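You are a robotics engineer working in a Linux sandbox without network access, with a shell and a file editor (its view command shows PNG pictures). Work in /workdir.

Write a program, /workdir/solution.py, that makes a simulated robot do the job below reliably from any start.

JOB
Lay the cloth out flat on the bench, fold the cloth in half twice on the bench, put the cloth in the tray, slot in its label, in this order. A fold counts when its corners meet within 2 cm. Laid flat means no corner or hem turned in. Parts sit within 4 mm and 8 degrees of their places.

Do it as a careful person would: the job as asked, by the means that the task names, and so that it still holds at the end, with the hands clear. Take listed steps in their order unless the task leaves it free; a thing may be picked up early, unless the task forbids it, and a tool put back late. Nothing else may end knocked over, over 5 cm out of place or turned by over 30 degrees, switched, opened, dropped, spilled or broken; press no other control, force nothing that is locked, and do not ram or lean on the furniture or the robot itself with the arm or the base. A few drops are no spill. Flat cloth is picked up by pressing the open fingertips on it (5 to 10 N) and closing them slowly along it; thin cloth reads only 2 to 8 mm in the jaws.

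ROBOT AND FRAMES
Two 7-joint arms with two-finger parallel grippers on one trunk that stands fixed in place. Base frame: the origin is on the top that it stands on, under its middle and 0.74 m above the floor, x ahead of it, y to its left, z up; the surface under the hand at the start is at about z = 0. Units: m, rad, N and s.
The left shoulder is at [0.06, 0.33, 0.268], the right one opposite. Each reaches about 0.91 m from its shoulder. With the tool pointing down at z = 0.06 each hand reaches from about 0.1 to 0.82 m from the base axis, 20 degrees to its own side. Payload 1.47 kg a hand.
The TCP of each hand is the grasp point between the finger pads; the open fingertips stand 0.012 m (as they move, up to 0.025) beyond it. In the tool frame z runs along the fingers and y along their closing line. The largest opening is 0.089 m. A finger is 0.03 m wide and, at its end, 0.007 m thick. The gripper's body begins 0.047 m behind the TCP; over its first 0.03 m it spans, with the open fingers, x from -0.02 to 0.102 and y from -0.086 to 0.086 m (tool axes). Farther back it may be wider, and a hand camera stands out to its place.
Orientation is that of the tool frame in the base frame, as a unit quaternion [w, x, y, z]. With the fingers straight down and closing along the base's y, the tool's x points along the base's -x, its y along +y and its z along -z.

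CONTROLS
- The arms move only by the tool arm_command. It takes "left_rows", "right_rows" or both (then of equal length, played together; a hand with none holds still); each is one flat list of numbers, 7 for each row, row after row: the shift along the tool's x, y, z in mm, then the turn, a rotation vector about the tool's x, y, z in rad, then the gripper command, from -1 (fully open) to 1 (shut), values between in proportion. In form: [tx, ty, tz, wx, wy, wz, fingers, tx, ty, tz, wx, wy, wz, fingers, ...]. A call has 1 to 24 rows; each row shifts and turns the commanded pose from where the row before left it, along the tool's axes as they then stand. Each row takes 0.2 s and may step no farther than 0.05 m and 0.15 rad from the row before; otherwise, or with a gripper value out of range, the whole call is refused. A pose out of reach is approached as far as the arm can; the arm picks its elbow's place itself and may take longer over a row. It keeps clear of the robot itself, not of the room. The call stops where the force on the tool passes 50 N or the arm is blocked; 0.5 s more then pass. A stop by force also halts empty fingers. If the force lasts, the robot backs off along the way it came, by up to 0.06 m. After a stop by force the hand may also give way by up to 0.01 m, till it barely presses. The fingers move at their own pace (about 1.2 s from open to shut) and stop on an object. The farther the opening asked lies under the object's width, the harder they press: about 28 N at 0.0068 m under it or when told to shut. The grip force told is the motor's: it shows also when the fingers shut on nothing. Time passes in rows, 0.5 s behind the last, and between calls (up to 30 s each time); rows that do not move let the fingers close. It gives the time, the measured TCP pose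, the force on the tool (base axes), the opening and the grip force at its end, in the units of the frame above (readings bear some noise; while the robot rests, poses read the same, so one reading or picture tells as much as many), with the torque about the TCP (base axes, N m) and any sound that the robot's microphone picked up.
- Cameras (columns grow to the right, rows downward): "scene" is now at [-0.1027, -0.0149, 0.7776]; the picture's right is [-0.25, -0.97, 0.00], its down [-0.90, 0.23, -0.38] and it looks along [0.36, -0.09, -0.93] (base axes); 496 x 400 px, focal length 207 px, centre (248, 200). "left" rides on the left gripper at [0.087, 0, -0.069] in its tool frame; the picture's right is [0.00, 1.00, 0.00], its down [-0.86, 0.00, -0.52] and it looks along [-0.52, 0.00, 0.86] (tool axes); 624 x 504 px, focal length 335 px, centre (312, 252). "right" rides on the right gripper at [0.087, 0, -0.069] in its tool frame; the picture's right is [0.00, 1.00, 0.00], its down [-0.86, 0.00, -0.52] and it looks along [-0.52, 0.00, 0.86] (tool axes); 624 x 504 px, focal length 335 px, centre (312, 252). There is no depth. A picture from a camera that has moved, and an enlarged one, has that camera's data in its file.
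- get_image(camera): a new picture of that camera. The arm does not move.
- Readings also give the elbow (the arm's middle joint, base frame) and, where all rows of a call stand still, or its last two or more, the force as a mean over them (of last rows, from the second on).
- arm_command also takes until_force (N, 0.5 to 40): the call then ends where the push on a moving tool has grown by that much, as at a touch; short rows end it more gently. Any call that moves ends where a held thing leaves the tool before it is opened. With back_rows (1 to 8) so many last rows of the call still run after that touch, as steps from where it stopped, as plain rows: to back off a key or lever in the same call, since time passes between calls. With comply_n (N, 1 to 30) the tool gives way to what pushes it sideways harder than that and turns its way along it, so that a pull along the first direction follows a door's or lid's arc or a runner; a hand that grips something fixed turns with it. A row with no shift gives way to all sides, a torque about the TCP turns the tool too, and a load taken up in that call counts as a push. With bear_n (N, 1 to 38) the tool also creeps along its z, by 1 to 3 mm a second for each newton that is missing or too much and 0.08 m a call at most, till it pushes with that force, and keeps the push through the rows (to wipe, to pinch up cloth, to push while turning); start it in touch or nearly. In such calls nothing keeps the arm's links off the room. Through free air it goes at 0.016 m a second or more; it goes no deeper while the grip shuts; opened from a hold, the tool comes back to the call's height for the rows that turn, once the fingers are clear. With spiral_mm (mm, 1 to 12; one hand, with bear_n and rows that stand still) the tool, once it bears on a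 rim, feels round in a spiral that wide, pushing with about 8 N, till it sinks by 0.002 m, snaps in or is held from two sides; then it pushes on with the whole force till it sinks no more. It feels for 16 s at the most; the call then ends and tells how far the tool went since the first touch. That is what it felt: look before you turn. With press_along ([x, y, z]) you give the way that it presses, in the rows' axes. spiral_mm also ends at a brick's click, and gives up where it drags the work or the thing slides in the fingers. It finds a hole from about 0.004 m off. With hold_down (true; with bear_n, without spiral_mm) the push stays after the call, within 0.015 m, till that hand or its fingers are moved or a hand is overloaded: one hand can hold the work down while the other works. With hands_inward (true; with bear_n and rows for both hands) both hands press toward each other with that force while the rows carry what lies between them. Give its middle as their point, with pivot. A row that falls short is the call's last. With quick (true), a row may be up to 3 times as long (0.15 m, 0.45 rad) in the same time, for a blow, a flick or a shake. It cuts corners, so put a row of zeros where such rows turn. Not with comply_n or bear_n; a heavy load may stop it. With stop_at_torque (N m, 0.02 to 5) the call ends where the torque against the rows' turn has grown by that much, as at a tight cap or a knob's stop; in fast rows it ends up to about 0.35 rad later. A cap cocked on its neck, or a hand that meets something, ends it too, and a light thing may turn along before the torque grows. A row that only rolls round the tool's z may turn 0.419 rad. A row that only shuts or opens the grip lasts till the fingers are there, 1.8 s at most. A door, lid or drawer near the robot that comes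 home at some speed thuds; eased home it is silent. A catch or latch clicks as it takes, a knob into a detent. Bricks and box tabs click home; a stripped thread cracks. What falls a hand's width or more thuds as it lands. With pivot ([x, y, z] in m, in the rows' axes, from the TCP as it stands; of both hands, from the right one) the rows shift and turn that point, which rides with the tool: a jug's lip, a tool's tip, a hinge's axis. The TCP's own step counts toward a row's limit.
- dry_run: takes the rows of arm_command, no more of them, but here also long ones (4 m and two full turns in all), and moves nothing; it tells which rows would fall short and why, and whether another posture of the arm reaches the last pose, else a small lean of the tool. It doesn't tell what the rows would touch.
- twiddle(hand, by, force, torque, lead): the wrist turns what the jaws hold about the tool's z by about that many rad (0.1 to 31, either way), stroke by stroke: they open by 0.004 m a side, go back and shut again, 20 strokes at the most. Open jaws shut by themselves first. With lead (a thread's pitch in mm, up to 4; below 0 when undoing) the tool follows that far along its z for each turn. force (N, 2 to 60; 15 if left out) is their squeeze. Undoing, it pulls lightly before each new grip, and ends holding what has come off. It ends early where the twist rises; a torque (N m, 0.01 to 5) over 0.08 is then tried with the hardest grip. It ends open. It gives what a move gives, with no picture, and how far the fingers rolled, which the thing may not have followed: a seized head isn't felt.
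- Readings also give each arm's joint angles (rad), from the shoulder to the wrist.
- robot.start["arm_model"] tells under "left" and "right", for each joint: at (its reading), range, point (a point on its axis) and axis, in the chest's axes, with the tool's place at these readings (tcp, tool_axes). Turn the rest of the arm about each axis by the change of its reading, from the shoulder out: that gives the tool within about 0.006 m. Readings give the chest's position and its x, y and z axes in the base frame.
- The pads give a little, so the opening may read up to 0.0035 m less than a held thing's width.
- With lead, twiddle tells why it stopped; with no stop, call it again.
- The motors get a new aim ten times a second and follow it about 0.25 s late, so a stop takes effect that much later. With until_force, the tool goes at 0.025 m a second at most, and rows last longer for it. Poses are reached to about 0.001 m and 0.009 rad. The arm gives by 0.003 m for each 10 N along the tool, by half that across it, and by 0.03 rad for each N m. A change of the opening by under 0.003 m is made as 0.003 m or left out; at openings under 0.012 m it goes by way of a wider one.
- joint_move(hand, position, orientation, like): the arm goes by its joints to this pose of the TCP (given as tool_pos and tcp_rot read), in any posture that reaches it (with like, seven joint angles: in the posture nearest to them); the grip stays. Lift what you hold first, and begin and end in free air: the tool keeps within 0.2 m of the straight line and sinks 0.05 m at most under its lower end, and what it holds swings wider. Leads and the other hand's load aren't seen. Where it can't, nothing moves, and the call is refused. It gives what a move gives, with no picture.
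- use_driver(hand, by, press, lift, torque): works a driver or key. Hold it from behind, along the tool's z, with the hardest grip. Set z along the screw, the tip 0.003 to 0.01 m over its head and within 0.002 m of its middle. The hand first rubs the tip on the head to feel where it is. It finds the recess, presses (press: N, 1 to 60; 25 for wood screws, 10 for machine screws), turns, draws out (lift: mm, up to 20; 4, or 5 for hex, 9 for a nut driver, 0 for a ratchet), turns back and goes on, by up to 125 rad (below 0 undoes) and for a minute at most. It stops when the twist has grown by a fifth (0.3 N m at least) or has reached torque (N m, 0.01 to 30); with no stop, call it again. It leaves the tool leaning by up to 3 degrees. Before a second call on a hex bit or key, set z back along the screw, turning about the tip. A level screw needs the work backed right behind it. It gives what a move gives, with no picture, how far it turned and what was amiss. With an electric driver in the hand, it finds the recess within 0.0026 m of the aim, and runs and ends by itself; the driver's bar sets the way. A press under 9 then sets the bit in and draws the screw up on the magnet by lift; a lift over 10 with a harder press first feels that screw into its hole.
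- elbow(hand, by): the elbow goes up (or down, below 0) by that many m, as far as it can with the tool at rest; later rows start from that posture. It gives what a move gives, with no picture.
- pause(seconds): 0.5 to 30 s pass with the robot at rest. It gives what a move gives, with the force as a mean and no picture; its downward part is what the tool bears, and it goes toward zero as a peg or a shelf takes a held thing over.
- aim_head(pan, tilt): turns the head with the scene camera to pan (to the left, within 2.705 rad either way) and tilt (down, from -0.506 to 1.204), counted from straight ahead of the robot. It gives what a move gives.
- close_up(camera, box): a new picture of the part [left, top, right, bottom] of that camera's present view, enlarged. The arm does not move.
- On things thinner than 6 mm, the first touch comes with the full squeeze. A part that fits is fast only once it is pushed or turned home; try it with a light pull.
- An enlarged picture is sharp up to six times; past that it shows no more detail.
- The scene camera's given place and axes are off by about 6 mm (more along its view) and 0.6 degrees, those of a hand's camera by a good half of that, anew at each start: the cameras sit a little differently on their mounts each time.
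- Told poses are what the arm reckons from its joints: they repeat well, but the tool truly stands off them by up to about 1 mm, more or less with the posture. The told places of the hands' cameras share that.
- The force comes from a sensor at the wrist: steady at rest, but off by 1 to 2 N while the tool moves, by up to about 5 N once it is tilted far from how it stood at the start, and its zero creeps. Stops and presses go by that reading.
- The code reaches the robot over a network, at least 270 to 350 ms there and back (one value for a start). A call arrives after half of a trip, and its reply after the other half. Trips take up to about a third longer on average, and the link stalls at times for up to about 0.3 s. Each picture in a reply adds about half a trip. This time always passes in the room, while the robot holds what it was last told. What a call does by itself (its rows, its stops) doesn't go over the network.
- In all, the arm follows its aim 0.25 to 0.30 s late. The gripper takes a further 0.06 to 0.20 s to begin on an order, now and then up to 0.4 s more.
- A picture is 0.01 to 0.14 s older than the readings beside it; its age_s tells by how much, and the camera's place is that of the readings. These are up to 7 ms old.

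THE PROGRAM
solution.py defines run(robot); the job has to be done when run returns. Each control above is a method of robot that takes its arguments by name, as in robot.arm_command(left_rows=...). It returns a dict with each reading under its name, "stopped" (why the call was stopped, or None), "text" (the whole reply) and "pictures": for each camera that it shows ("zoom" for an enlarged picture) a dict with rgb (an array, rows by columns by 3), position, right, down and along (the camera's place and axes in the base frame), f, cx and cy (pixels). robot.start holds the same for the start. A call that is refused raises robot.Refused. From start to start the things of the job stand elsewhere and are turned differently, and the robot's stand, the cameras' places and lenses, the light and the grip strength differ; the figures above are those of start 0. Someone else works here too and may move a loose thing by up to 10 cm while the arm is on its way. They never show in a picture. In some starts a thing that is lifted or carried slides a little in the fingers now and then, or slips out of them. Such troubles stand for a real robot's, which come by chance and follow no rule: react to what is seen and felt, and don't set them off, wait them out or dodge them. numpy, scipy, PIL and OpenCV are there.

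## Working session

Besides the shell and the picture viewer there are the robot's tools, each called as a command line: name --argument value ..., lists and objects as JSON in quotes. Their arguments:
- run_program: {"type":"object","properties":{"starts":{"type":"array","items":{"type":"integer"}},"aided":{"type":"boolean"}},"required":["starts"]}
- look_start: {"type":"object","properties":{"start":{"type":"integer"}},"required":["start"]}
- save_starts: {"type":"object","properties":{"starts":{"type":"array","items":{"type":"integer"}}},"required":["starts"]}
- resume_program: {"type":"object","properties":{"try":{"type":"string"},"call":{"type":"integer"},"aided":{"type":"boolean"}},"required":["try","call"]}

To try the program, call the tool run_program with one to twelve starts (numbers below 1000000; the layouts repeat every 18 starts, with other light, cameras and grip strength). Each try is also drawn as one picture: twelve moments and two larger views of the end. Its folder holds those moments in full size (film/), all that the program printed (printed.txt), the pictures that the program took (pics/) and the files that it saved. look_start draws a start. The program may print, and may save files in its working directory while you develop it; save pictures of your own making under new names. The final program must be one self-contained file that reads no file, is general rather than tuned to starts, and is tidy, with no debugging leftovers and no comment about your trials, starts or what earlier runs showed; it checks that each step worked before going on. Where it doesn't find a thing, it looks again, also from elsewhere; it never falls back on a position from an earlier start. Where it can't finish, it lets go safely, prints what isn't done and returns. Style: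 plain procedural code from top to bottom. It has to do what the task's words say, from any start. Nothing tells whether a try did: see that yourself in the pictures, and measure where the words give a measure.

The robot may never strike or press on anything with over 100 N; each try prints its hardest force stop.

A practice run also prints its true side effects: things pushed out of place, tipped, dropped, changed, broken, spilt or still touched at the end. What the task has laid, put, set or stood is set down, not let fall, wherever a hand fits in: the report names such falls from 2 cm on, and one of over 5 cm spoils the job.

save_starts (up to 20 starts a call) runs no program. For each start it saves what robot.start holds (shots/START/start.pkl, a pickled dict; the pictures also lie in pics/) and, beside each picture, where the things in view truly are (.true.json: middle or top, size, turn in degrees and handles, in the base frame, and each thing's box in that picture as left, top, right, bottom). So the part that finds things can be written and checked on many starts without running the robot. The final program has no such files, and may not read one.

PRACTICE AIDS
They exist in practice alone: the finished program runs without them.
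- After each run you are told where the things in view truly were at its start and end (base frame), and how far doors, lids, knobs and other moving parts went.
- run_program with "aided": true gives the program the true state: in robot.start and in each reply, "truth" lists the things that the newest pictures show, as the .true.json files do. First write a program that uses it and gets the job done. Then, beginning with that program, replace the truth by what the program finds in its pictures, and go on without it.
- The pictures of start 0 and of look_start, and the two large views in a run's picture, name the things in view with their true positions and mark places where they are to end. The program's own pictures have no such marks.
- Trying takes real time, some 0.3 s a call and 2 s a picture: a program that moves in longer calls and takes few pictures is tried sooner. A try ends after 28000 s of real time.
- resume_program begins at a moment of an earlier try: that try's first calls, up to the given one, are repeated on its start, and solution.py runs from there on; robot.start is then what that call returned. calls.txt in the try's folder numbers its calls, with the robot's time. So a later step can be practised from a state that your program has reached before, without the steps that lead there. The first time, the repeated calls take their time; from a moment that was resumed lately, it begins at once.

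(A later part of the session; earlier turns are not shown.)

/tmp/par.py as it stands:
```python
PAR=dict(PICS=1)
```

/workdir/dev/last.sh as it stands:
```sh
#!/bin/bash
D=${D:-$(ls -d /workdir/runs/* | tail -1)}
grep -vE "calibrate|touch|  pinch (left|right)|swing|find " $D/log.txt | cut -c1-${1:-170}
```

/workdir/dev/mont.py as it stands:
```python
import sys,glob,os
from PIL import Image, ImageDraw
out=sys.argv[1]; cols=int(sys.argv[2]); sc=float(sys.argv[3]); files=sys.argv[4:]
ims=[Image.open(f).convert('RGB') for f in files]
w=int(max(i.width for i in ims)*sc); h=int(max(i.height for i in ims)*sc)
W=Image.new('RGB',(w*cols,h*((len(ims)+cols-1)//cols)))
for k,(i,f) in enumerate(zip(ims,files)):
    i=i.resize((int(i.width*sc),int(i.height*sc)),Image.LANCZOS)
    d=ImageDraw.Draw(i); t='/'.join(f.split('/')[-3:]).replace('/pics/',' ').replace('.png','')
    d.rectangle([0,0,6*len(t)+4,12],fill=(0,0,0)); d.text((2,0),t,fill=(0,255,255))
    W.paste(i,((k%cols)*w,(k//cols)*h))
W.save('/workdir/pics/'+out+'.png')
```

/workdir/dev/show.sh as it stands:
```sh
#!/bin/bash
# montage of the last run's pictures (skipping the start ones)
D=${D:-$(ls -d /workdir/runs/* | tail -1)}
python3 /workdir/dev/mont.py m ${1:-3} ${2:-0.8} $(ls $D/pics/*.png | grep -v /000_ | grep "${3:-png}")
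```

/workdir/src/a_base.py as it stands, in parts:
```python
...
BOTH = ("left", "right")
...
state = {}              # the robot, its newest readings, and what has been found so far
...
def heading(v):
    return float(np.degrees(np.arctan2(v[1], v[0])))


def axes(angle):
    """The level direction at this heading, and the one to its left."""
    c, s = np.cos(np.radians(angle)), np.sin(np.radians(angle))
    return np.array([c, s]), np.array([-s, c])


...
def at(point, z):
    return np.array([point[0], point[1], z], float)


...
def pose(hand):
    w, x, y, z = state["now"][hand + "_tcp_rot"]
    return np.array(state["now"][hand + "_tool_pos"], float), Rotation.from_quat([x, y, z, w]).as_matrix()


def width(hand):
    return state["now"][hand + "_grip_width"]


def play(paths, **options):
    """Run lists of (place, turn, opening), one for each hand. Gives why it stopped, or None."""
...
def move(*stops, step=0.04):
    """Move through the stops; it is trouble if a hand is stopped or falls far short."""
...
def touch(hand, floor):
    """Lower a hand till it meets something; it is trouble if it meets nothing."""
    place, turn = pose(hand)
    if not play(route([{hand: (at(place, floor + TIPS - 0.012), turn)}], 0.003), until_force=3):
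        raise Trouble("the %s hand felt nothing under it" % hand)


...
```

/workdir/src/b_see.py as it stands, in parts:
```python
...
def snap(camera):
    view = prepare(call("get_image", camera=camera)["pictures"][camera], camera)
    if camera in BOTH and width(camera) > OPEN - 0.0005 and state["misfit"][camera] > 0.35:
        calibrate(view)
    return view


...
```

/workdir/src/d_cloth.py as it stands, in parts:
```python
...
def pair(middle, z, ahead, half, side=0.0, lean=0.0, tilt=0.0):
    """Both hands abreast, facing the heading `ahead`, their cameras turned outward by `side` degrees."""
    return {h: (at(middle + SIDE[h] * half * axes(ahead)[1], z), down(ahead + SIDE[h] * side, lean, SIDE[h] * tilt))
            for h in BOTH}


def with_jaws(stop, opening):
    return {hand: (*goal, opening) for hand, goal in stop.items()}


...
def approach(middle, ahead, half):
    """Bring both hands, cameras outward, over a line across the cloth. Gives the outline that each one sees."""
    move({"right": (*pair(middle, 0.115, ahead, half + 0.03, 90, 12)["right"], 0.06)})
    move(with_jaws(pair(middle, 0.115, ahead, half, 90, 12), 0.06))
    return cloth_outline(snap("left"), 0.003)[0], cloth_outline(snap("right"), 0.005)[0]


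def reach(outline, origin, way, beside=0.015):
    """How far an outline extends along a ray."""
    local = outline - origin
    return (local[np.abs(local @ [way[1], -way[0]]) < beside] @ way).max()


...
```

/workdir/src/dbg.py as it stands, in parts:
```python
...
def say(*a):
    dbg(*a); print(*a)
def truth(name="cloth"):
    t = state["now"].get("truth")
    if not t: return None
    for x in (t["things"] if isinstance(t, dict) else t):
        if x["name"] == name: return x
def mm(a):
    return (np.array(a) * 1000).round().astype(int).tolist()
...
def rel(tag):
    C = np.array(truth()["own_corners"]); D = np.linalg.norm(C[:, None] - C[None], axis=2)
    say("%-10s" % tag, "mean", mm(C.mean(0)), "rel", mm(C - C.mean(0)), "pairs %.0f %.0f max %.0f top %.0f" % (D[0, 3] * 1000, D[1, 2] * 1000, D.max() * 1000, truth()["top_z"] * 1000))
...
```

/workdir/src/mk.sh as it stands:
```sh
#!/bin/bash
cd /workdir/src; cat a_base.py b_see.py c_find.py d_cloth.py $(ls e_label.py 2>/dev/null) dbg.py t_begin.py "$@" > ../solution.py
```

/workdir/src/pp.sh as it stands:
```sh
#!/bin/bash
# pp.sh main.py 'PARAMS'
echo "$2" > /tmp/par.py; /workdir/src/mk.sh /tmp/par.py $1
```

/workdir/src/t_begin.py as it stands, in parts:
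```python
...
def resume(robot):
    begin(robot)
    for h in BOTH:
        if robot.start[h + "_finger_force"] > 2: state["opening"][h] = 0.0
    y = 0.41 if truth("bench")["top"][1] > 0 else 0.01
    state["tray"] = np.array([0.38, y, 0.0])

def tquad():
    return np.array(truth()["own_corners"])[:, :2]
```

View /workdir/pics/m.png

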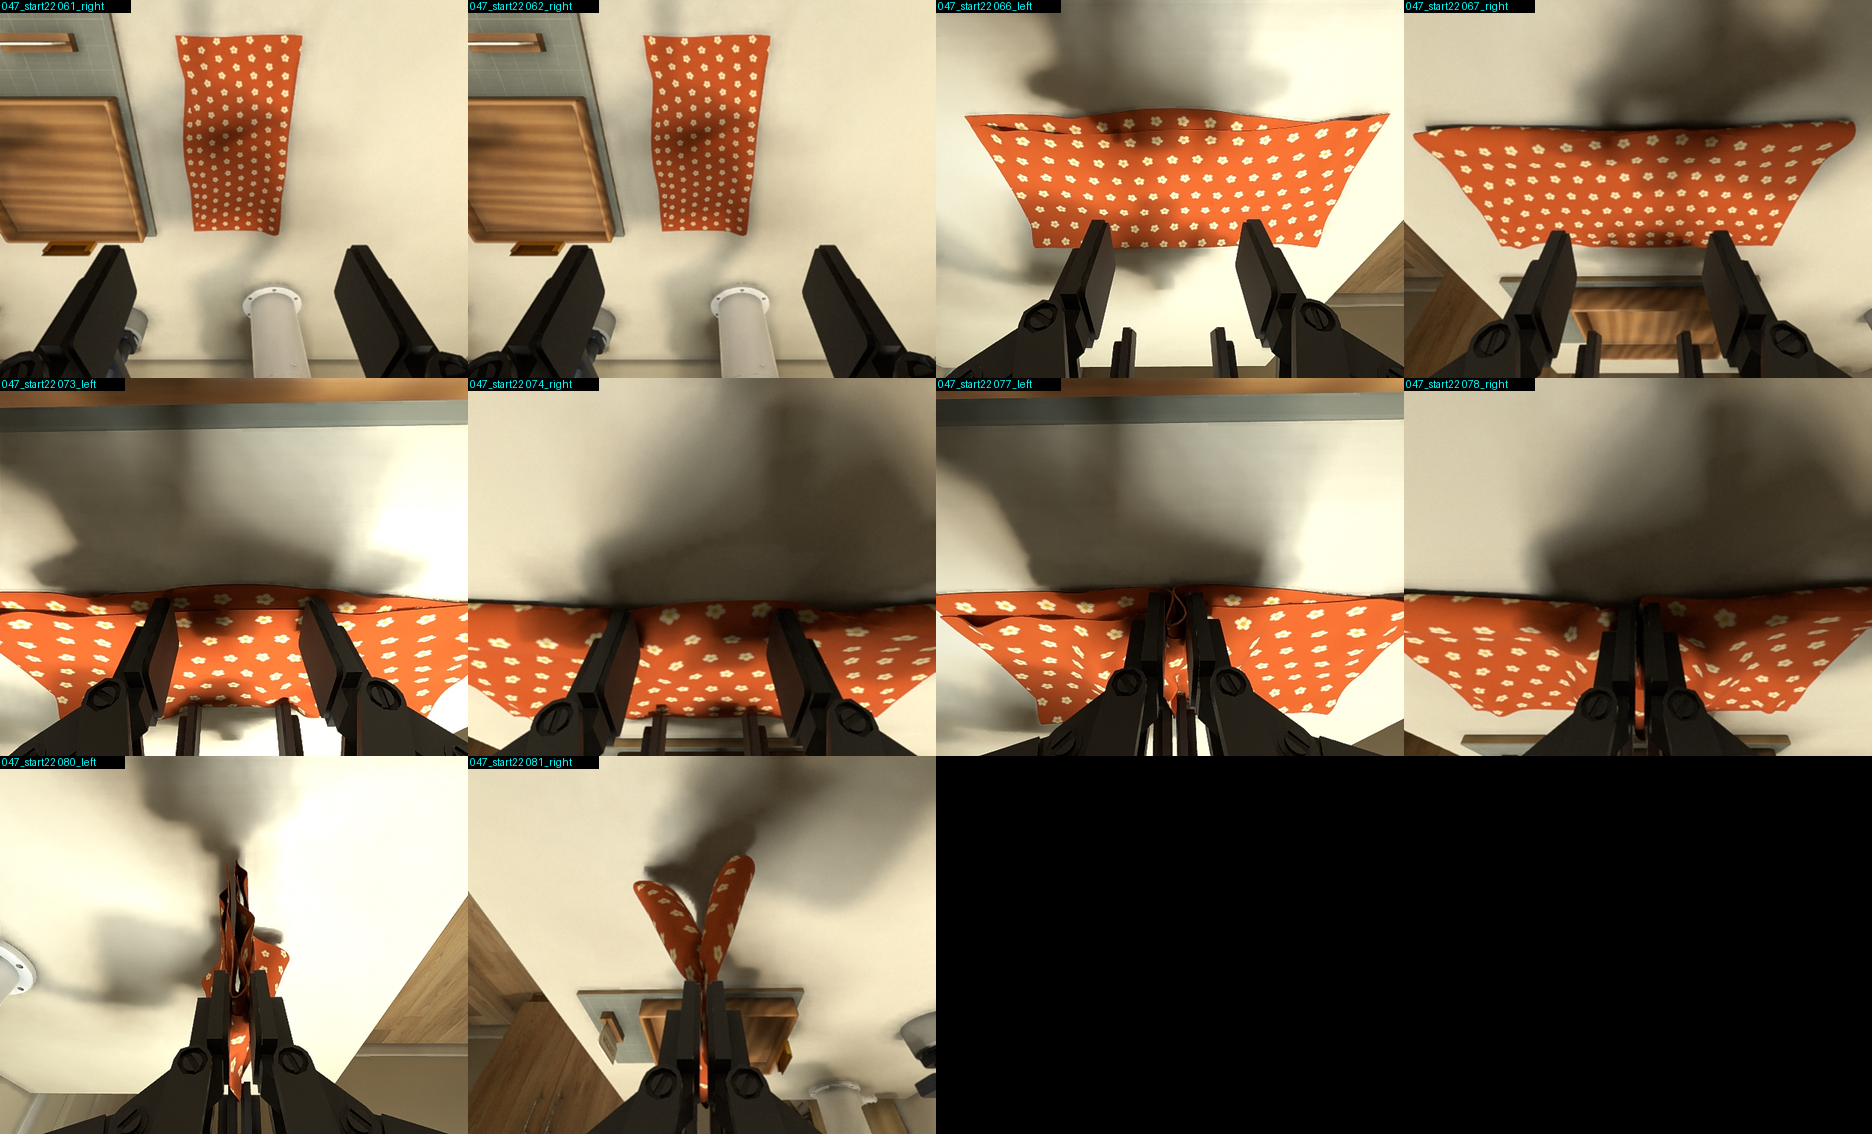

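```bash
cd /workdir; cat > src/t_p.py <<'E'

def run(robot):
    resume(robot)
    P = dict(SHIFT=0.005, INL=0.018, INR=0.010, W0=0.06, ROWS=6, FORCE=7, LEAN=12, LEANL=12, PICS=0, LEVEL=3, GAIN=0.04); P.update(PAR)
    snap("right")
    C = tquad()
    far, near = (C[0] + C[3]) / 2, (C[1] + C[2]) / 2
    ahead = heading(far - near)
    u, v = axes(ahead)
    left, right = approach((far + near) / 2 - 0.072 * v, ahead, 0.06)
    origin = (far + near) / 2 - P["SHIFT"] * u
    ends = reach(left, origin, v) - P["INL"], P["INR"] - reach(right, origin, -v)
    middle = origin + np.mean(ends) * v; W0 = P["W0"]
    def both(z, half):
        return {"left": pair(middle, z, ahead, half, 90, P["LEANL"])["left"], "right": pair(middle, z, ahead, half, 90, P["LEAN"])["right"]}
    move(with_jaws(both(0.07, np.ptp(ends) / 2), W0), both(0.042, np.ptp(ends) / 2), step=0.02)
    twist = lambda h: np.dot(state["now"][h + "_moment"][:2], v)
    tilt = lambda h: pose(h)[1][2, 1] * 1000
    free = {h: twist(h) for h in BOTH}
    for hand in BOTH:
        touch(hand, 0.0)
    steps = [W0] + list(np.linspace(W0, 0.012, P["ROWS"])) + [0.0] * 3
    play({h: [(*pose(h), W0)] * 3 for h in BOTH}, bear_n=P["FORCE"])
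    for k in range(P["LEVEL"] + 1):
        say("torque", ["%.3f (free %.3f) tilt %.1f F %.1f z %.1f" % (twist(h) - free[h], free[h], tilt(h), state["now"][h + "_wrist_force"][2], pose(h)[0][2] * 1000) for h in BOTH])
        if k < P["LEVEL"]:
            play({h: [(pose(h)[0], Rotation.from_rotvec(at(v, 0) * P["GAIN"] * (twist(h) - free[h])).as_matrix() @ pose(h)[1], W0)] * 3 for h in BOTH}, bear_n=P["FORCE"])
    if P["PICS"]: snap("left"); snap("right")
    play({h: [(*pose(h), w) for w in steps] for h in BOTH}, bear_n=P["FORCE"])
    half = np.linalg.norm((pose("left")[0] - pose("right")[0])[:2]) / 2 + 0.001
    snap("left")
    if P["PICS"]: snap("right")
    D = tquad() - C
    say("moved", mm(D @ u), mm(D @ v), "tcp", [mm((pose(h)[0][:2] - origin) @ u) for h in BOTH], "w", [mm(width(h)) for h in BOTH], "half", mm(half))
    move(both(0.05, half), both(0.185, half), step=0.015)
    snap("left"); C = np.array(truth()["own_corners"]); d = (C[0] + C[3] - C[1] - C[2]) / 2
    if P["PICS"]: snap("right")
    say("hang far-near: lateral", mm(d[:2] @ v), "z", mm(d[2]), "w", [mm(width(h)) for h in BOTH]); rel("hang")
E
src/pp.sh t_p.py 'PAR=dict(PICS=1)'
```

```text
(no output)
```

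resume_program --try "046_start22" --call 46 --aided true

```text
start 22: the program ran to its end; ended at 135 s after 20 calls; force stops 0; side effects: cover cotton is still touched; picture: runs/048_start22/film.png
truly, at the start (base frame, m): cloth middle [0.213, -0.71, 0.006], its own corners [[0.334, -0.832, 0.003], [0.365, -0.625, 0.005], [0.075, -0.61, 0.001], [0.068, -0.747, 0.001]], 59% lying open; bench top [0.225, -0.22, 0.0], turned 90.0 degrees; tray top [0.38, 0.01, 0.014], turned 90.0 degrees; label card middle [0.55, -0.03, 0.035], turned 90.0 degrees; tray middle [0.38, 0.01, 0.037], turned 90.0 degrees; fabric project board middle [0.42, 0.01, 0.012], turned 90.0 degrees
truly, at the end (base frame, m): cloth middle [0.403, -0.249, 0.102], its own corners [[0.407, -0.174, 0.027], [0.402, -0.187, 0.04], [0.402, -0.175, 0.038], [0.406, -0.183, 0.03]], 7% lying open; bench top [0.225, -0.22, 0.0], turned 90.0 degrees; tray top [0.38, 0.01, 0.014], turned 90.0 degrees; label card middle [0.55, -0.03, 0.035], turned 90.0 degrees; tray middle [0.38, 0.01, 0.037], turned 90.0 degrees; fabric project board middle [0.42, 0.01, 0.012], turned 90.0 degrees
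torque ['-0.129 (free -0.010) tilt 10.0 F 6.6 z 25.2', '0.199 (free 0.030) tilt 1.6 F 7.6 z 24.1']
torque ['0.021 (free -0.010) tilt 14.2 F 7.0 z 25.2', '0.009 (free 0.030) tilt 4.4 F 7.0 z 24.1']
torque ['0.011 (free -0.010) tilt 14.2 F 7.1 z 25.2', '0.020 (free 0.030) tilt 4.4 F 6.9 z 24.1']
torque ['0.021 (free -0.010) tilt 14.2 F 7.2 z 25.2', '0.030 (free 0.030) tilt 4.4 F 6.8 z 24.1']
moved [-29, 31, 31, -26] [0, -3, 1, -2] tcp [2, 1] w [3, 4] half 63
hang far-near: lateral 2 z -11 w [3, 3]
hang       mean [396, -180, 34] rel [[1, 6, -7], [-1, -7, 6], [-2, 5, 4], [1, -3, -4]] pairs 9 12 max 18 top 178
```

```bash
cd /workdir; dev/show.sh 4 0.75 "07[3-9]\|08"; src/pp.sh t_p.py 'PAR=dict(LEVEL=2)'
```

```text
(no output)
```

View /workdir/pics/m.png

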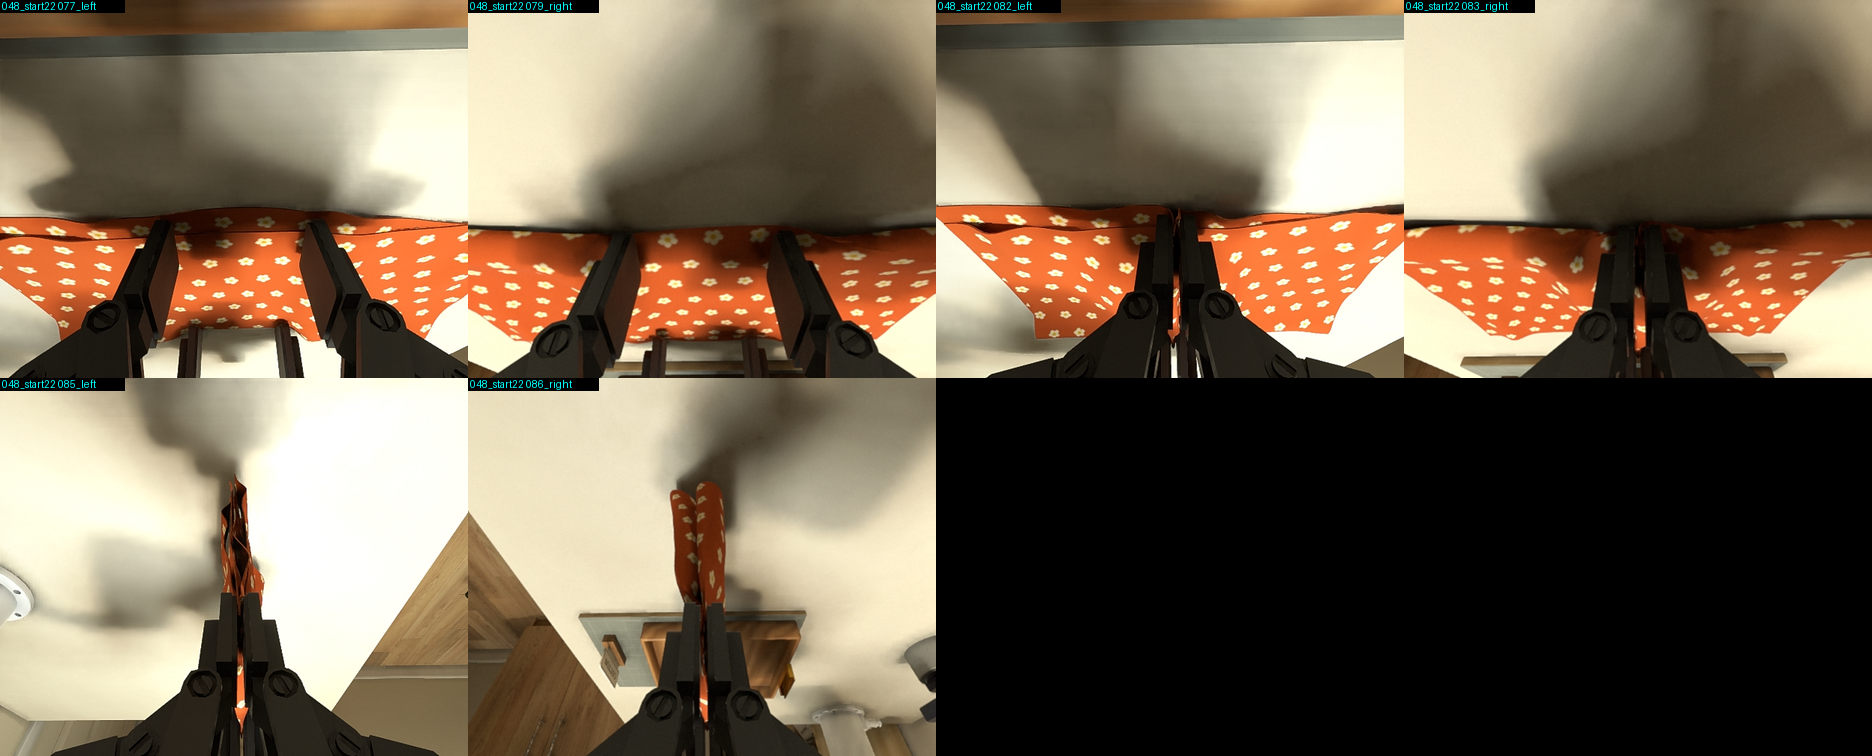

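resume_program --try "046_start7" --call 46 --aided true

```text
start 7: the program ran to its end; ended at 140 s after 15 calls; force stops 0; side effects: cover cotton is still touched; picture: runs/049_start7/film.png
truly, at the start (base frame, m): cloth middle [0.292, -0.7, 0.006], its own corners [[0.433, -0.796, 0.003], [0.425, -0.588, 0.005], [0.137, -0.628, 0.001], [0.157, -0.765, 0.001]], 59% lying open; bench top [0.225, -0.22, 0.0], turned 90.0 degrees; tray top [0.38, 0.01, 0.014], turned 90.0 degrees; label card middle [0.55, -0.03, 0.035], turned 90.0 degrees; tray middle [0.38, 0.01, 0.037], turned 90.0 degrees; fabric project board middle [0.42, 0.01, 0.012], turned 90.0 degrees
truly, at the end (base frame, m): cloth middle [0.405, -0.257, 0.09], its own corners [[0.416, -0.178, 0.019], [0.396, -0.197, 0.032], [0.407, -0.215, 0.005], [0.399, -0.219, 0.001]], 8% lying open; bench top [0.225, -0.22, 0.0], turned 90.0 degrees; tray top [0.38, 0.01, 0.014], turned 90.0 degrees; label card middle [0.55, -0.03, 0.035], turned 90.0 degrees; tray middle [0.38, 0.01, 0.037], turned 90.0 degrees; fabric project board middle [0.42, 0.01, 0.012], turned 90.0 degrees
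torque ['0.021 (free 0.071) tilt 0.2 F 7.0 z 24.7', '0.167 (free 0.002) tilt -1.8 F 8.5 z 23.6']
torque ['0.031 (free 0.071) tilt 0.2 F 6.9 z 24.7', '0.038 (free 0.002) tilt 3.5 F 7.1 z 23.7']
torque ['0.031 (free 0.071) tilt 0.2 F 6.8 z 24.7', '0.037 (free 0.002) tilt 4.9 F 7.1 z 24.0']
moved [-18, 21, 22, -18] [3, -12, -4, 3] tcp [1, 1] w [9, 4] half 63
hang far-near: lateral 8 z -8 w [9, 3]
hang       mean [402, -202, 14] rel [[11, 24, 5], [-13, 5, 18], [5, -12, -9], [-4, -16, -13]] pairs 46 37 max 46 top 176
```

resume_program --try "046_start21" --call 47 --aided true

```text
start 21: the program ran to its end; ended at 127 s after 15 calls; force stops 0; side effects: cover cotton is still touched; picture: runs/050_start21/film.png
truly, at the start (base frame, m): cloth middle [0.294, -0.287, 0.006], its own corners [[0.414, -0.409, 0.003], [0.447, -0.204, 0.005], [0.157, -0.186, 0.001], [0.149, -0.324, 0.001]], 60% lying open; bench top [0.225, 0.18, 0.0], turned 90.0 degrees; tray top [0.38, 0.41, 0.014], turned 90.0 degrees; label card middle [0.55, 0.37, 0.035], turned 90.0 degrees; tray middle [0.38, 0.41, 0.037], turned 90.0 degrees; fabric project board middle [0.42, 0.41, 0.012], turned 90.0 degrees
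truly, at the end (base frame, m): cloth middle [0.402, 0.063, 0.104], its own corners [[0.403, 0.142, 0.034], [0.389, 0.115, 0.039], [0.388, 0.137, 0.043], [0.403, 0.138, 0.035]], 7% lying open; bench top [0.225, 0.18, 0.0], turned 90.0 degrees; tray top [0.38, 0.41, 0.014], turned 90.0 degrees; label card middle [0.55, 0.37, 0.035], turned 90.0 degrees; tray middle [0.38, 0.41, 0.037], turned 90.0 degrees; fabric project board middle [0.42, 0.41, 0.012], turned 90.0 degrees
torque ['0.100 (free 0.100) tilt 3.6 F 8.9 z 24.4', '0.170 (free -0.110) tilt 3.6 F 7.3 z 24.3']
torque ['0.040 (free 0.100) tilt 3.6 F 7.4 z 24.5', '0.100 (free -0.110) tilt 6.4 F 7.0 z 24.3']
torque ['-0.080 (free 0.100) tilt 2.1 F 6.1 z 24.5', '-0.020 (free -0.110) tilt 8.0 F 6.7 z 24.3']
moved [-27, 29, 33, -27] [4, 1, 5, 5] tcp [1, 1] w [3, 3] half 64
hang far-near: lateral 13 z -6 w [3, 3]
hang       mean [400, 133, 38] rel [[10, 10, -3], [-9, -18, 1], [-10, 5, 6], [10, 4, -3]] pairs 6 24 max 34 top 180
```

resume_program --try "046_start1" --call 46 --aided true

```text
start 1: the program ran to its end; ended at 131 s after 15 calls; force stops 0; side effects: cover cotton is still touched; picture: runs/051_start1/film.png
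truly, at the start (base frame, m): cloth middle [0.209, -0.663, 0.006], its own corners [[0.367, -0.728, 0.003], [0.317, -0.526, 0.005], [0.043, -0.624, 0.001], [0.091, -0.754, 0.001]], 60% lying open; bench top [0.225, -0.22, 0.0], turned 90.0 degrees; tray top [0.38, 0.01, 0.014], turned 90.0 degrees; label card middle [0.55, -0.03, 0.035], turned 90.0 degrees; tray middle [0.38, 0.01, 0.037], turned 90.0 degrees; fabric project board middle [0.42, 0.01, 0.012], turned 90.0 degrees
truly, at the end (base frame, m): cloth middle [0.406, -0.248, 0.105], its own corners [[0.415, -0.182, 0.027], [0.399, -0.188, 0.043], [0.398, -0.177, 0.038], [0.407, -0.181, 0.032]], 8% lying open; bench top [0.225, -0.22, 0.0], turned 90.0 degrees; tray top [0.38, 0.01, 0.014], turned 90.0 degrees; label card middle [0.55, -0.03, 0.035], turned 90.0 degrees; tray middle [0.38, 0.01, 0.037], turned 90.0 degrees; fabric project board middle [0.42, 0.01, 0.012], turned 90.0 degrees
torque ['-0.050 (free -0.050) tilt 2.9 F 6.5 z 23.9', '0.139 (free -0.020) tilt 1.5 F 8.2 z 25.0']
torque ['-0.010 (free -0.050) tilt 2.9 F 6.5 z 23.8', '-0.041 (free -0.020) tilt 7.4 F 7.2 z 24.7']
torque ['-0.030 (free -0.050) tilt 2.9 F 6.4 z 23.8', '-0.011 (free -0.020) tilt 3.2 F 7.2 z 24.8']
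moved [-28, 31, 29, -25] [1, -4, 0, 0] tcp [2, 1] w [4, 4] half 62
hang far-near: lateral 2 z -11 w [3, 3]
hang       mean [401, -182, 35] rel [[10, 1, -8], [-6, -6, 8], [-8, 5, 3], [5, 1, -3]] pairs 7 12 max 24 top 182
```

```bash
cd /workdir; cat > dev/crop.py <<'E'
import sys
from PIL import Image, ImageDraw
# crop.py cols scale l t r b files
cols=int(sys.argv[1]); sc=float(sys.argv[2]); box=tuple(map(int,sys.argv[3:7])); files=sys.argv[7:]
w=int((box[2]-box[0])*sc); h=int((box[3]-box[1])*sc)
W=Image.new('RGB',(w*cols,h*((len(files)+cols-1)//cols)))
for k,f in enumerate(files):
    i=Image.open(f).convert('RGB').crop(box).resize((w,h),Image.LANCZOS)
    i=i.point(lambda x:int(255*(x/255)**0.6))
    d=ImageDraw.Draw(i); t='/'.join(f.split('/')[-3:]).replace('/pics/',' ').replace('.png','')
    d.rectangle([0,0,6*len(t)+4,12],fill=(0,0,0)); d.text((2,0),t,fill=(0,255,255))
    W.paste(i,((k%cols)*w,(k//cols)*h))
W.save('/workdir/pics/m.png')
E
python3 dev/crop.py 4 2 200 170 424 420 $(for r in 049_start7 050_start21 051_start1 048_start22; do ls runs/$r/pics/*left.png | tail -2; done)
```

```text
(no output)
```

View /workdir/pics/m.png

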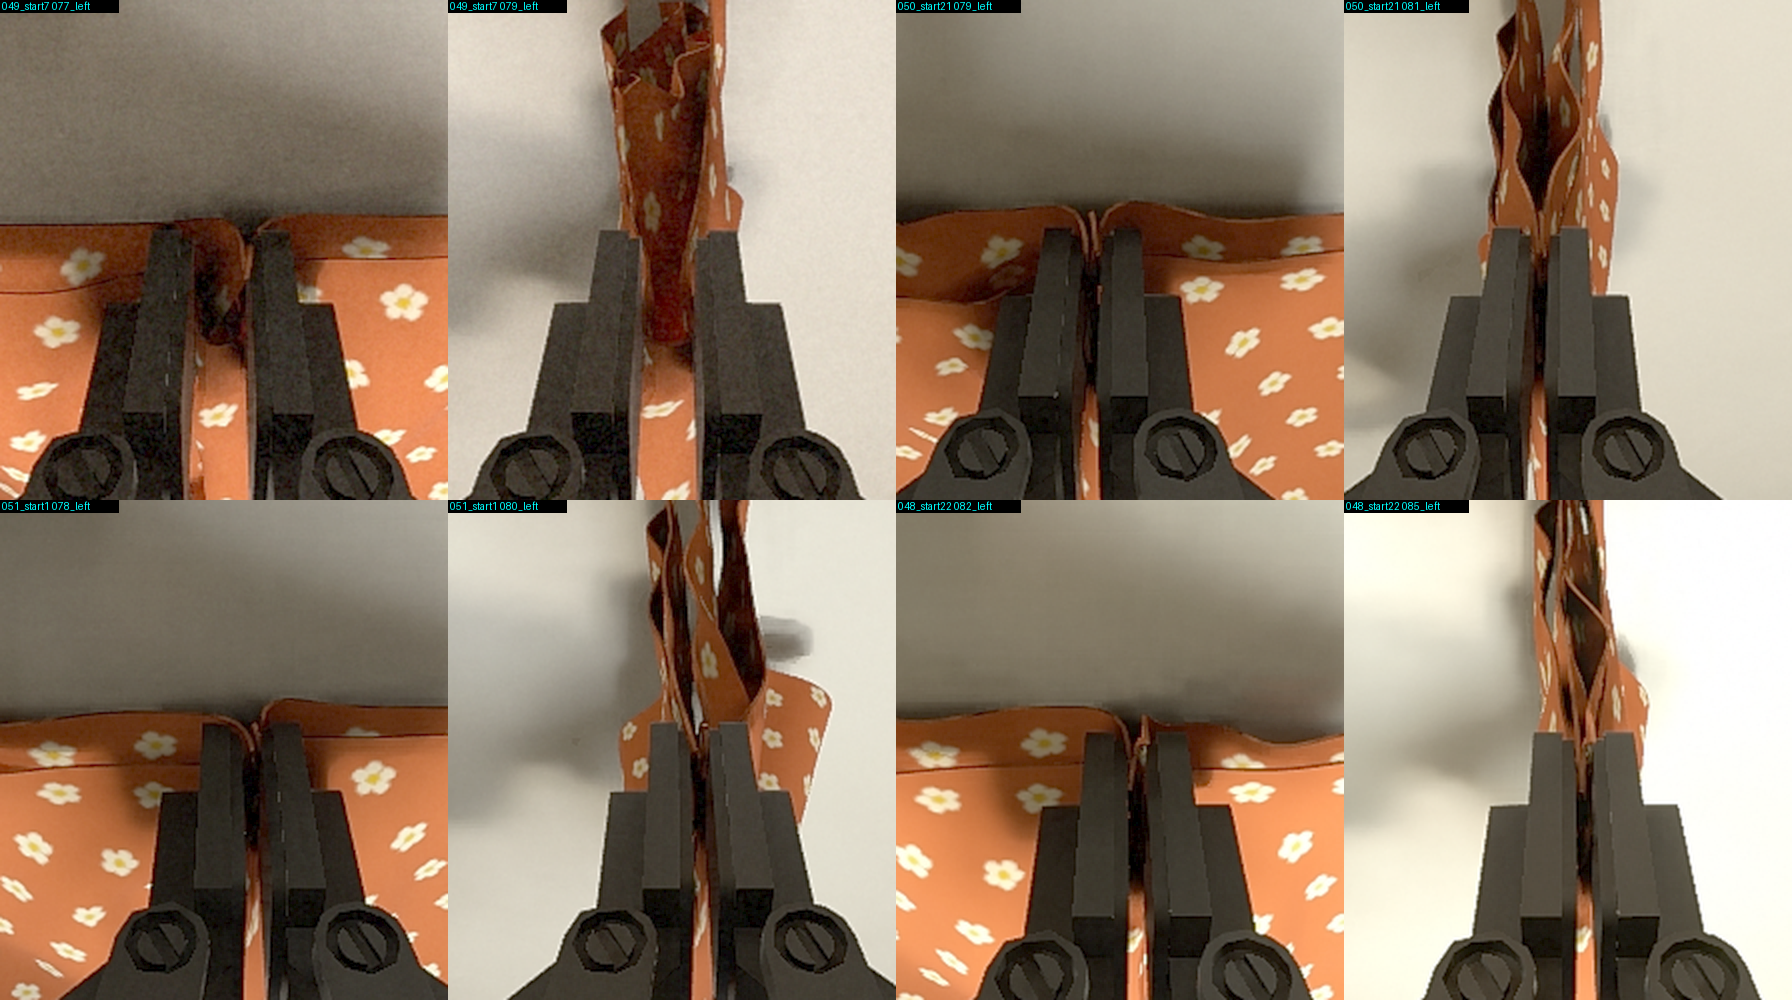

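```bash
cd /workdir; src/pp.sh t_p.py 'PAR=dict(LEVEL=2, INL=0.038, SHIFT=0.002)'
```

```text
(no output)
```

resume_program --try "046_start21" --call 47 --aided true

```text
start 21: the program ran to its end; ended at 126 s after 15 calls; force stops 0; side effects: cover cotton is still touched; picture: runs/052_start21/film.png
truly, at the start (base frame, m): cloth middle [0.294, -0.287, 0.006], its own corners [[0.414, -0.409, 0.003], [0.447, -0.204, 0.005], [0.157, -0.186, 0.001], [0.149, -0.324, 0.001]], 60% lying open; bench top [0.225, 0.18, 0.0], turned 90.0 degrees; tray top [0.38, 0.41, 0.014], turned 90.0 degrees; label card middle [0.55, 0.37, 0.035], turned 90.0 degrees; tray middle [0.38, 0.41, 0.037], turned 90.0 degrees; fabric project board middle [0.42, 0.41, 0.012], turned 90.0 degrees
truly, at the end (base frame, m): cloth middle [0.404, 0.058, 0.103], its own corners [[0.406, 0.129, 0.032], [0.401, 0.11, 0.035], [0.394, 0.133, 0.027], [0.405, 0.126, 0.033]], 7% lying open; bench top [0.225, 0.18, 0.0], turned 90.0 degrees; tray top [0.38, 0.41, 0.014], turned 90.0 degrees; label card middle [0.55, 0.37, 0.035], turned 90.0 degrees; tray middle [0.38, 0.41, 0.037], turned 90.0 degrees; fabric project board middle [0.42, 0.41, 0.012], turned 90.0 degrees
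torque ['0.180 (free 0.150) tilt -0.1 F 7.3 z 25.0', '0.190 (free -0.110) tilt 2.5 F 7.1 z 24.3']
torque ['0.110 (free 0.150) tilt -1.6 F 7.1 z 25.0', '0.130 (free -0.110) tilt 5.3 F 5.5 z 24.3']
torque ['-0.030 (free 0.150) tilt -7.5 F 6.6 z 24.7', '-0.010 (free -0.110) tilt 9.5 F 6.8 z 24.3']
moved [-24, 27, 27, -24] [-2, 0, 1, -2] tcp [2, 1] w [5, 3] half 53
hang far-near: lateral 5 z 1 w [4, 3]
hang       mean [407, 125, 32] rel [[4, 4, 0], [-2, -14, 3], [-5, 9, -5], [3, 1, 1]] pairs 3 25 max 25 top 179
```

resume_program --try "046_start7" --call 46 --aided true

```text
start 7: the program ran to its end; ended at 135 s after 15 calls; force stops 0; side effects: cover cotton is still touched; picture: runs/053_start7/film.png
truly, at the start (base frame, m): cloth middle [0.292, -0.7, 0.006], its own corners [[0.433, -0.796, 0.003], [0.425, -0.588, 0.005], [0.137, -0.628, 0.001], [0.157, -0.765, 0.001]], 59% lying open; bench top [0.225, -0.22, 0.0], turned 90.0 degrees; tray top [0.38, 0.01, 0.014], turned 90.0 degrees; label card middle [0.55, -0.03, 0.035], turned 90.0 degrees; tray middle [0.38, 0.01, 0.037], turned 90.0 degrees; fabric project board middle [0.42, 0.01, 0.012], turned 90.0 degrees
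truly, at the end (base frame, m): cloth middle [0.405, -0.254, 0.101], its own corners [[0.412, -0.181, 0.034], [0.4, -0.187, 0.036], [0.397, -0.205, 0.006], [0.412, -0.191, 0.032]], 8% lying open; bench top [0.225, -0.22, 0.0], turned 90.0 degrees; tray top [0.38, 0.01, 0.014], turned 90.0 degrees; label card middle [0.55, -0.03, 0.035], turned 90.0 degrees; tray middle [0.38, 0.01, 0.037], turned 90.0 degrees; fabric project board middle [0.42, 0.01, 0.012], turned 90.0 degrees
torque ['0.093 (free 0.029) tilt 0.2 F 6.5 z 24.8', '0.317 (free -0.009) tilt 3.0 F 8.9 z 24.1']
torque ['0.062 (free 0.029) tilt 1.6 F 6.1 z 24.8', '0.039 (free -0.009) tilt 10.0 F 6.4 z 24.1']
torque ['0.033 (free 0.029) tilt -4.3 F 7.0 z 24.6', '0.068 (free -0.009) tilt 10.0 F 7.0 z 24.0']
moved [-27, 26, 24, -22] [-9, -8, -3, -12] tcp [3, 2] w [2, 4] half 53
hang far-near: lateral 10 z 12 w [2, 3]
hang       mean [404, -191, 27] rel [[9, 10, 7], [-8, 5, 9], [-11, -14, -20], [9, 0, 5]] pairs 10 35 max 41 top 181
```

```bash
cd /workdir; src/pp.sh t_p.py 'PAR=dict(LEVEL=2, INL=0.022, LEANL=3, SHIFT=0.002)'
```

```text
(no output)
```

resume_program --try "046_start21" --call 47 --aided true

```text
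start 21: the program ran to its end; ended at 122 s after 15 calls; force stops 0; side effects: cover cotton is still touched; picture: runs/054_start21/film.png
truly, at the start (base frame, m): cloth middle [0.294, -0.287, 0.006], its own corners [[0.414, -0.409, 0.003], [0.447, -0.204, 0.005], [0.157, -0.186, 0.001], [0.149, -0.324, 0.001]], 60% lying open; bench top [0.225, 0.18, 0.0], turned 90.0 degrees; tray top [0.38, 0.41, 0.014], turned 90.0 degrees; label card middle [0.55, 0.37, 0.035], turned 90.0 degrees; tray middle [0.38, 0.41, 0.037], turned 90.0 degrees; fabric project board middle [0.42, 0.41, 0.012], turned 90.0 degrees
truly, at the end (base frame, m): cloth middle [0.405, 0.064, 0.105], its own corners [[0.412, 0.136, 0.037], [0.394, 0.125, 0.045], [0.391, 0.15, 0.044], [0.411, 0.133, 0.037]], 8% lying open; bench top [0.225, 0.18, 0.0], turned 90.0 degrees; tray top [0.38, 0.41, 0.014], turned 90.0 degrees; label card middle [0.55, 0.37, 0.035], turned 90.0 degrees; tray middle [0.38, 0.41, 0.037], turned 90.0 degrees; fabric project board middle [0.42, 0.41, 0.012], turned 90.0 degrees
torque ['0.040 (free 0.070) tilt -0.2 F 7.4 z 22.6', '0.100 (free -0.090) tilt -0.7 F 7.1 z 24.4']
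torque ['0.040 (free 0.070) tilt -0.2 F 7.3 z 22.6', '0.100 (free -0.090) tilt -0.7 F 7.3 z 24.4']
torque ['-0.020 (free 0.070) tilt -0.2 F 5.5 z 22.8', '0.020 (free -0.090) tilt 3.6 F 7.1 z 24.5']
moved [-24, 40, 45, -24] [-2, 1, 7, -1] tcp [2, 2] w [4, 3] half 60
hang far-near: lateral -4 z -6 w [3, 3]
hang       mean [406, 136, 41] rel [[9, 0, -4], [-7, -11, 4], [-9, 15, 2], [8, -3, -3]] pairs 3 26 max 26 top 181
```

resume_program --try "046_start7" --call 46 --aided true

```text
start 7: the program ran to its end; ended at 136 s after 15 calls; force stops 0; side effects: cover cotton is still touched; picture: runs/055_start7/film.png
truly, at the start (base frame, m): cloth middle [0.292, -0.7, 0.006], its own corners [[0.433, -0.796, 0.003], [0.425, -0.588, 0.005], [0.137, -0.628, 0.001], [0.157, -0.765, 0.001]], 59% lying open; bench top [0.225, -0.22, 0.0], turned 90.0 degrees; tray top [0.38, 0.01, 0.014], turned 90.0 degrees; label card middle [0.55, -0.03, 0.035], turned 90.0 degrees; tray middle [0.38, 0.01, 0.037], turned 90.0 degrees; fabric project board middle [0.42, 0.01, 0.012], turned 90.0 degrees
truly, at the end (base frame, m): cloth middle [0.407, -0.254, 0.105], its own corners [[0.412, -0.183, 0.034], [0.403, -0.197, 0.033], [0.403, -0.186, 0.028], [0.411, -0.189, 0.035]], 8% lying open; bench top [0.225, -0.22, 0.0], turned 90.0 degrees; tray top [0.38, 0.01, 0.014], turned 90.0 degrees; label card middle [0.55, -0.03, 0.035], turned 90.0 degrees; tray middle [0.38, 0.01, 0.037], turned 90.0 degrees; fabric project board middle [0.42, 0.01, 0.012], turned 90.0 degrees
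torque ['0.063 (free 0.009) tilt -2.0 F 7.5 z 22.7', '0.159 (free -0.039) tilt 6.0 F 7.2 z 24.1']
torque ['0.022 (free 0.009) tilt -2.0 F 7.4 z 22.7', '0.178 (free -0.039) tilt 6.0 F 7.2 z 24.1']
torque ['0.002 (free 0.009) tilt -0.6 F 6.2 z 22.8', '-0.001 (free -0.039) tilt 7.2 F 6.2 z 24.1']
moved [-26, 26, 23, -25] [-10, -10, -4, -10] tcp [2, 1] w [3, 3] half 60
hang far-near: lateral 5 z 4 w [3, 3]
hang       mean [406, -189, 32] rel [[2, 5, 2], [-1, -8, 1], [-1, 3, -5], [2, 0, 3]] pairs 5 12 max 13 top 180
```

```bash
cd /workdir; ls runs/046_start21/pics/*.png | xargs -n1 basename | tr '\n' ' '; D=runs/046_start21 dev/last.sh | head -24; python3 dev/mont.py m 4 0.75 $(ls runs/046_start21/pics/*left.png | sed -n 4,7p)  $(ls runs/046_start22/pics/*left.png | sed -n 4,7p) $(ls runs/046_start21/pics/*right.png | sed -n '3p;9,11p')
```

```text
000_left.png 000_right.png 000_scene.png 002_left.png 006_right.png 016_right.png 020_left.png 021_right.png 031_left.png 032_right.png 034_left.png 035_right.png 038_left.png 039_right.png 046_left.png 047_right.png 051_right.png 061_right.png 065_left.png 066_right.png 074_left.png 079_left.png 083_right.png [9] seen [[425, -406], [455, -203], [168, -186], [160, -327]] [206, 287, 141, 276] 0.0481
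[26] seen [[530, -152], [539, 128], [246, 135], [256, -142]] [280, 293, 277, 274] 0.0791
[26] flat? True
[32] far corners [531, -152] [533, 126]
[51]    lifted apart 230.4 pull 2.7 2.1 w 1.9 2.4 z 315 317
[56] far corners [400, -123] [403, 156]
[59] far corners [413, -122] [417, 157]
[62] far corners [413, -122] [419, 157]
[64]    over apart 228.3 pull 1.3 0.8 w 1.9 1.9 z 36 35
[64] over       top-bottom (ahead, left): right [5, 15] left [-12, -21] len [245, 281] top 22
[70] fold 1     top-bottom (ahead, left): right [5, -3] left [-11, -6] len [287, 290] top 13
[76] seen [[409, -126], [427, 164], [275, 175], [262, -129]] [291, 152, 305, 146] 0.0421
[92] seen [[558, -12], [552, 133], [263, 136], [255, -13]] [145, 289, 149, 303] 0.0415
[92] turned     top-bottom (ahead, left): right [5, -2] left [-11, -6] len [287, 291] top 13
[100] corner err [0, 2] [-1, 6] overlook [-1, 2] [-1, 5]
[100] ends [-21, -140]
[117]    pinched apart 118.0 pull 1.4 -0.4 w 2.9 3.2 z 28 28
[121] hang       mean [322, 138, 27] rel [[10, 7, -4], [-12, -16, 4], [-8, 6, 7], [10, 3, -5]] pairs 4 23 max 33 top 165
[121]    hang apart 121.6 pull 1.0 0.8 w 2.9 3.2 z 167 166
[131] fold 2     mean [412, 132, 3] rel [[2, 8, -2], [-2, -15, 1], [3, 6, 1], [-4, 1, -2]] pairs 9 22 max 24 top 22
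[139] seen [[551, -15], [545, 141], [410, 138], [406, -21]] [157, 136, 159, 146] 0.0209
```

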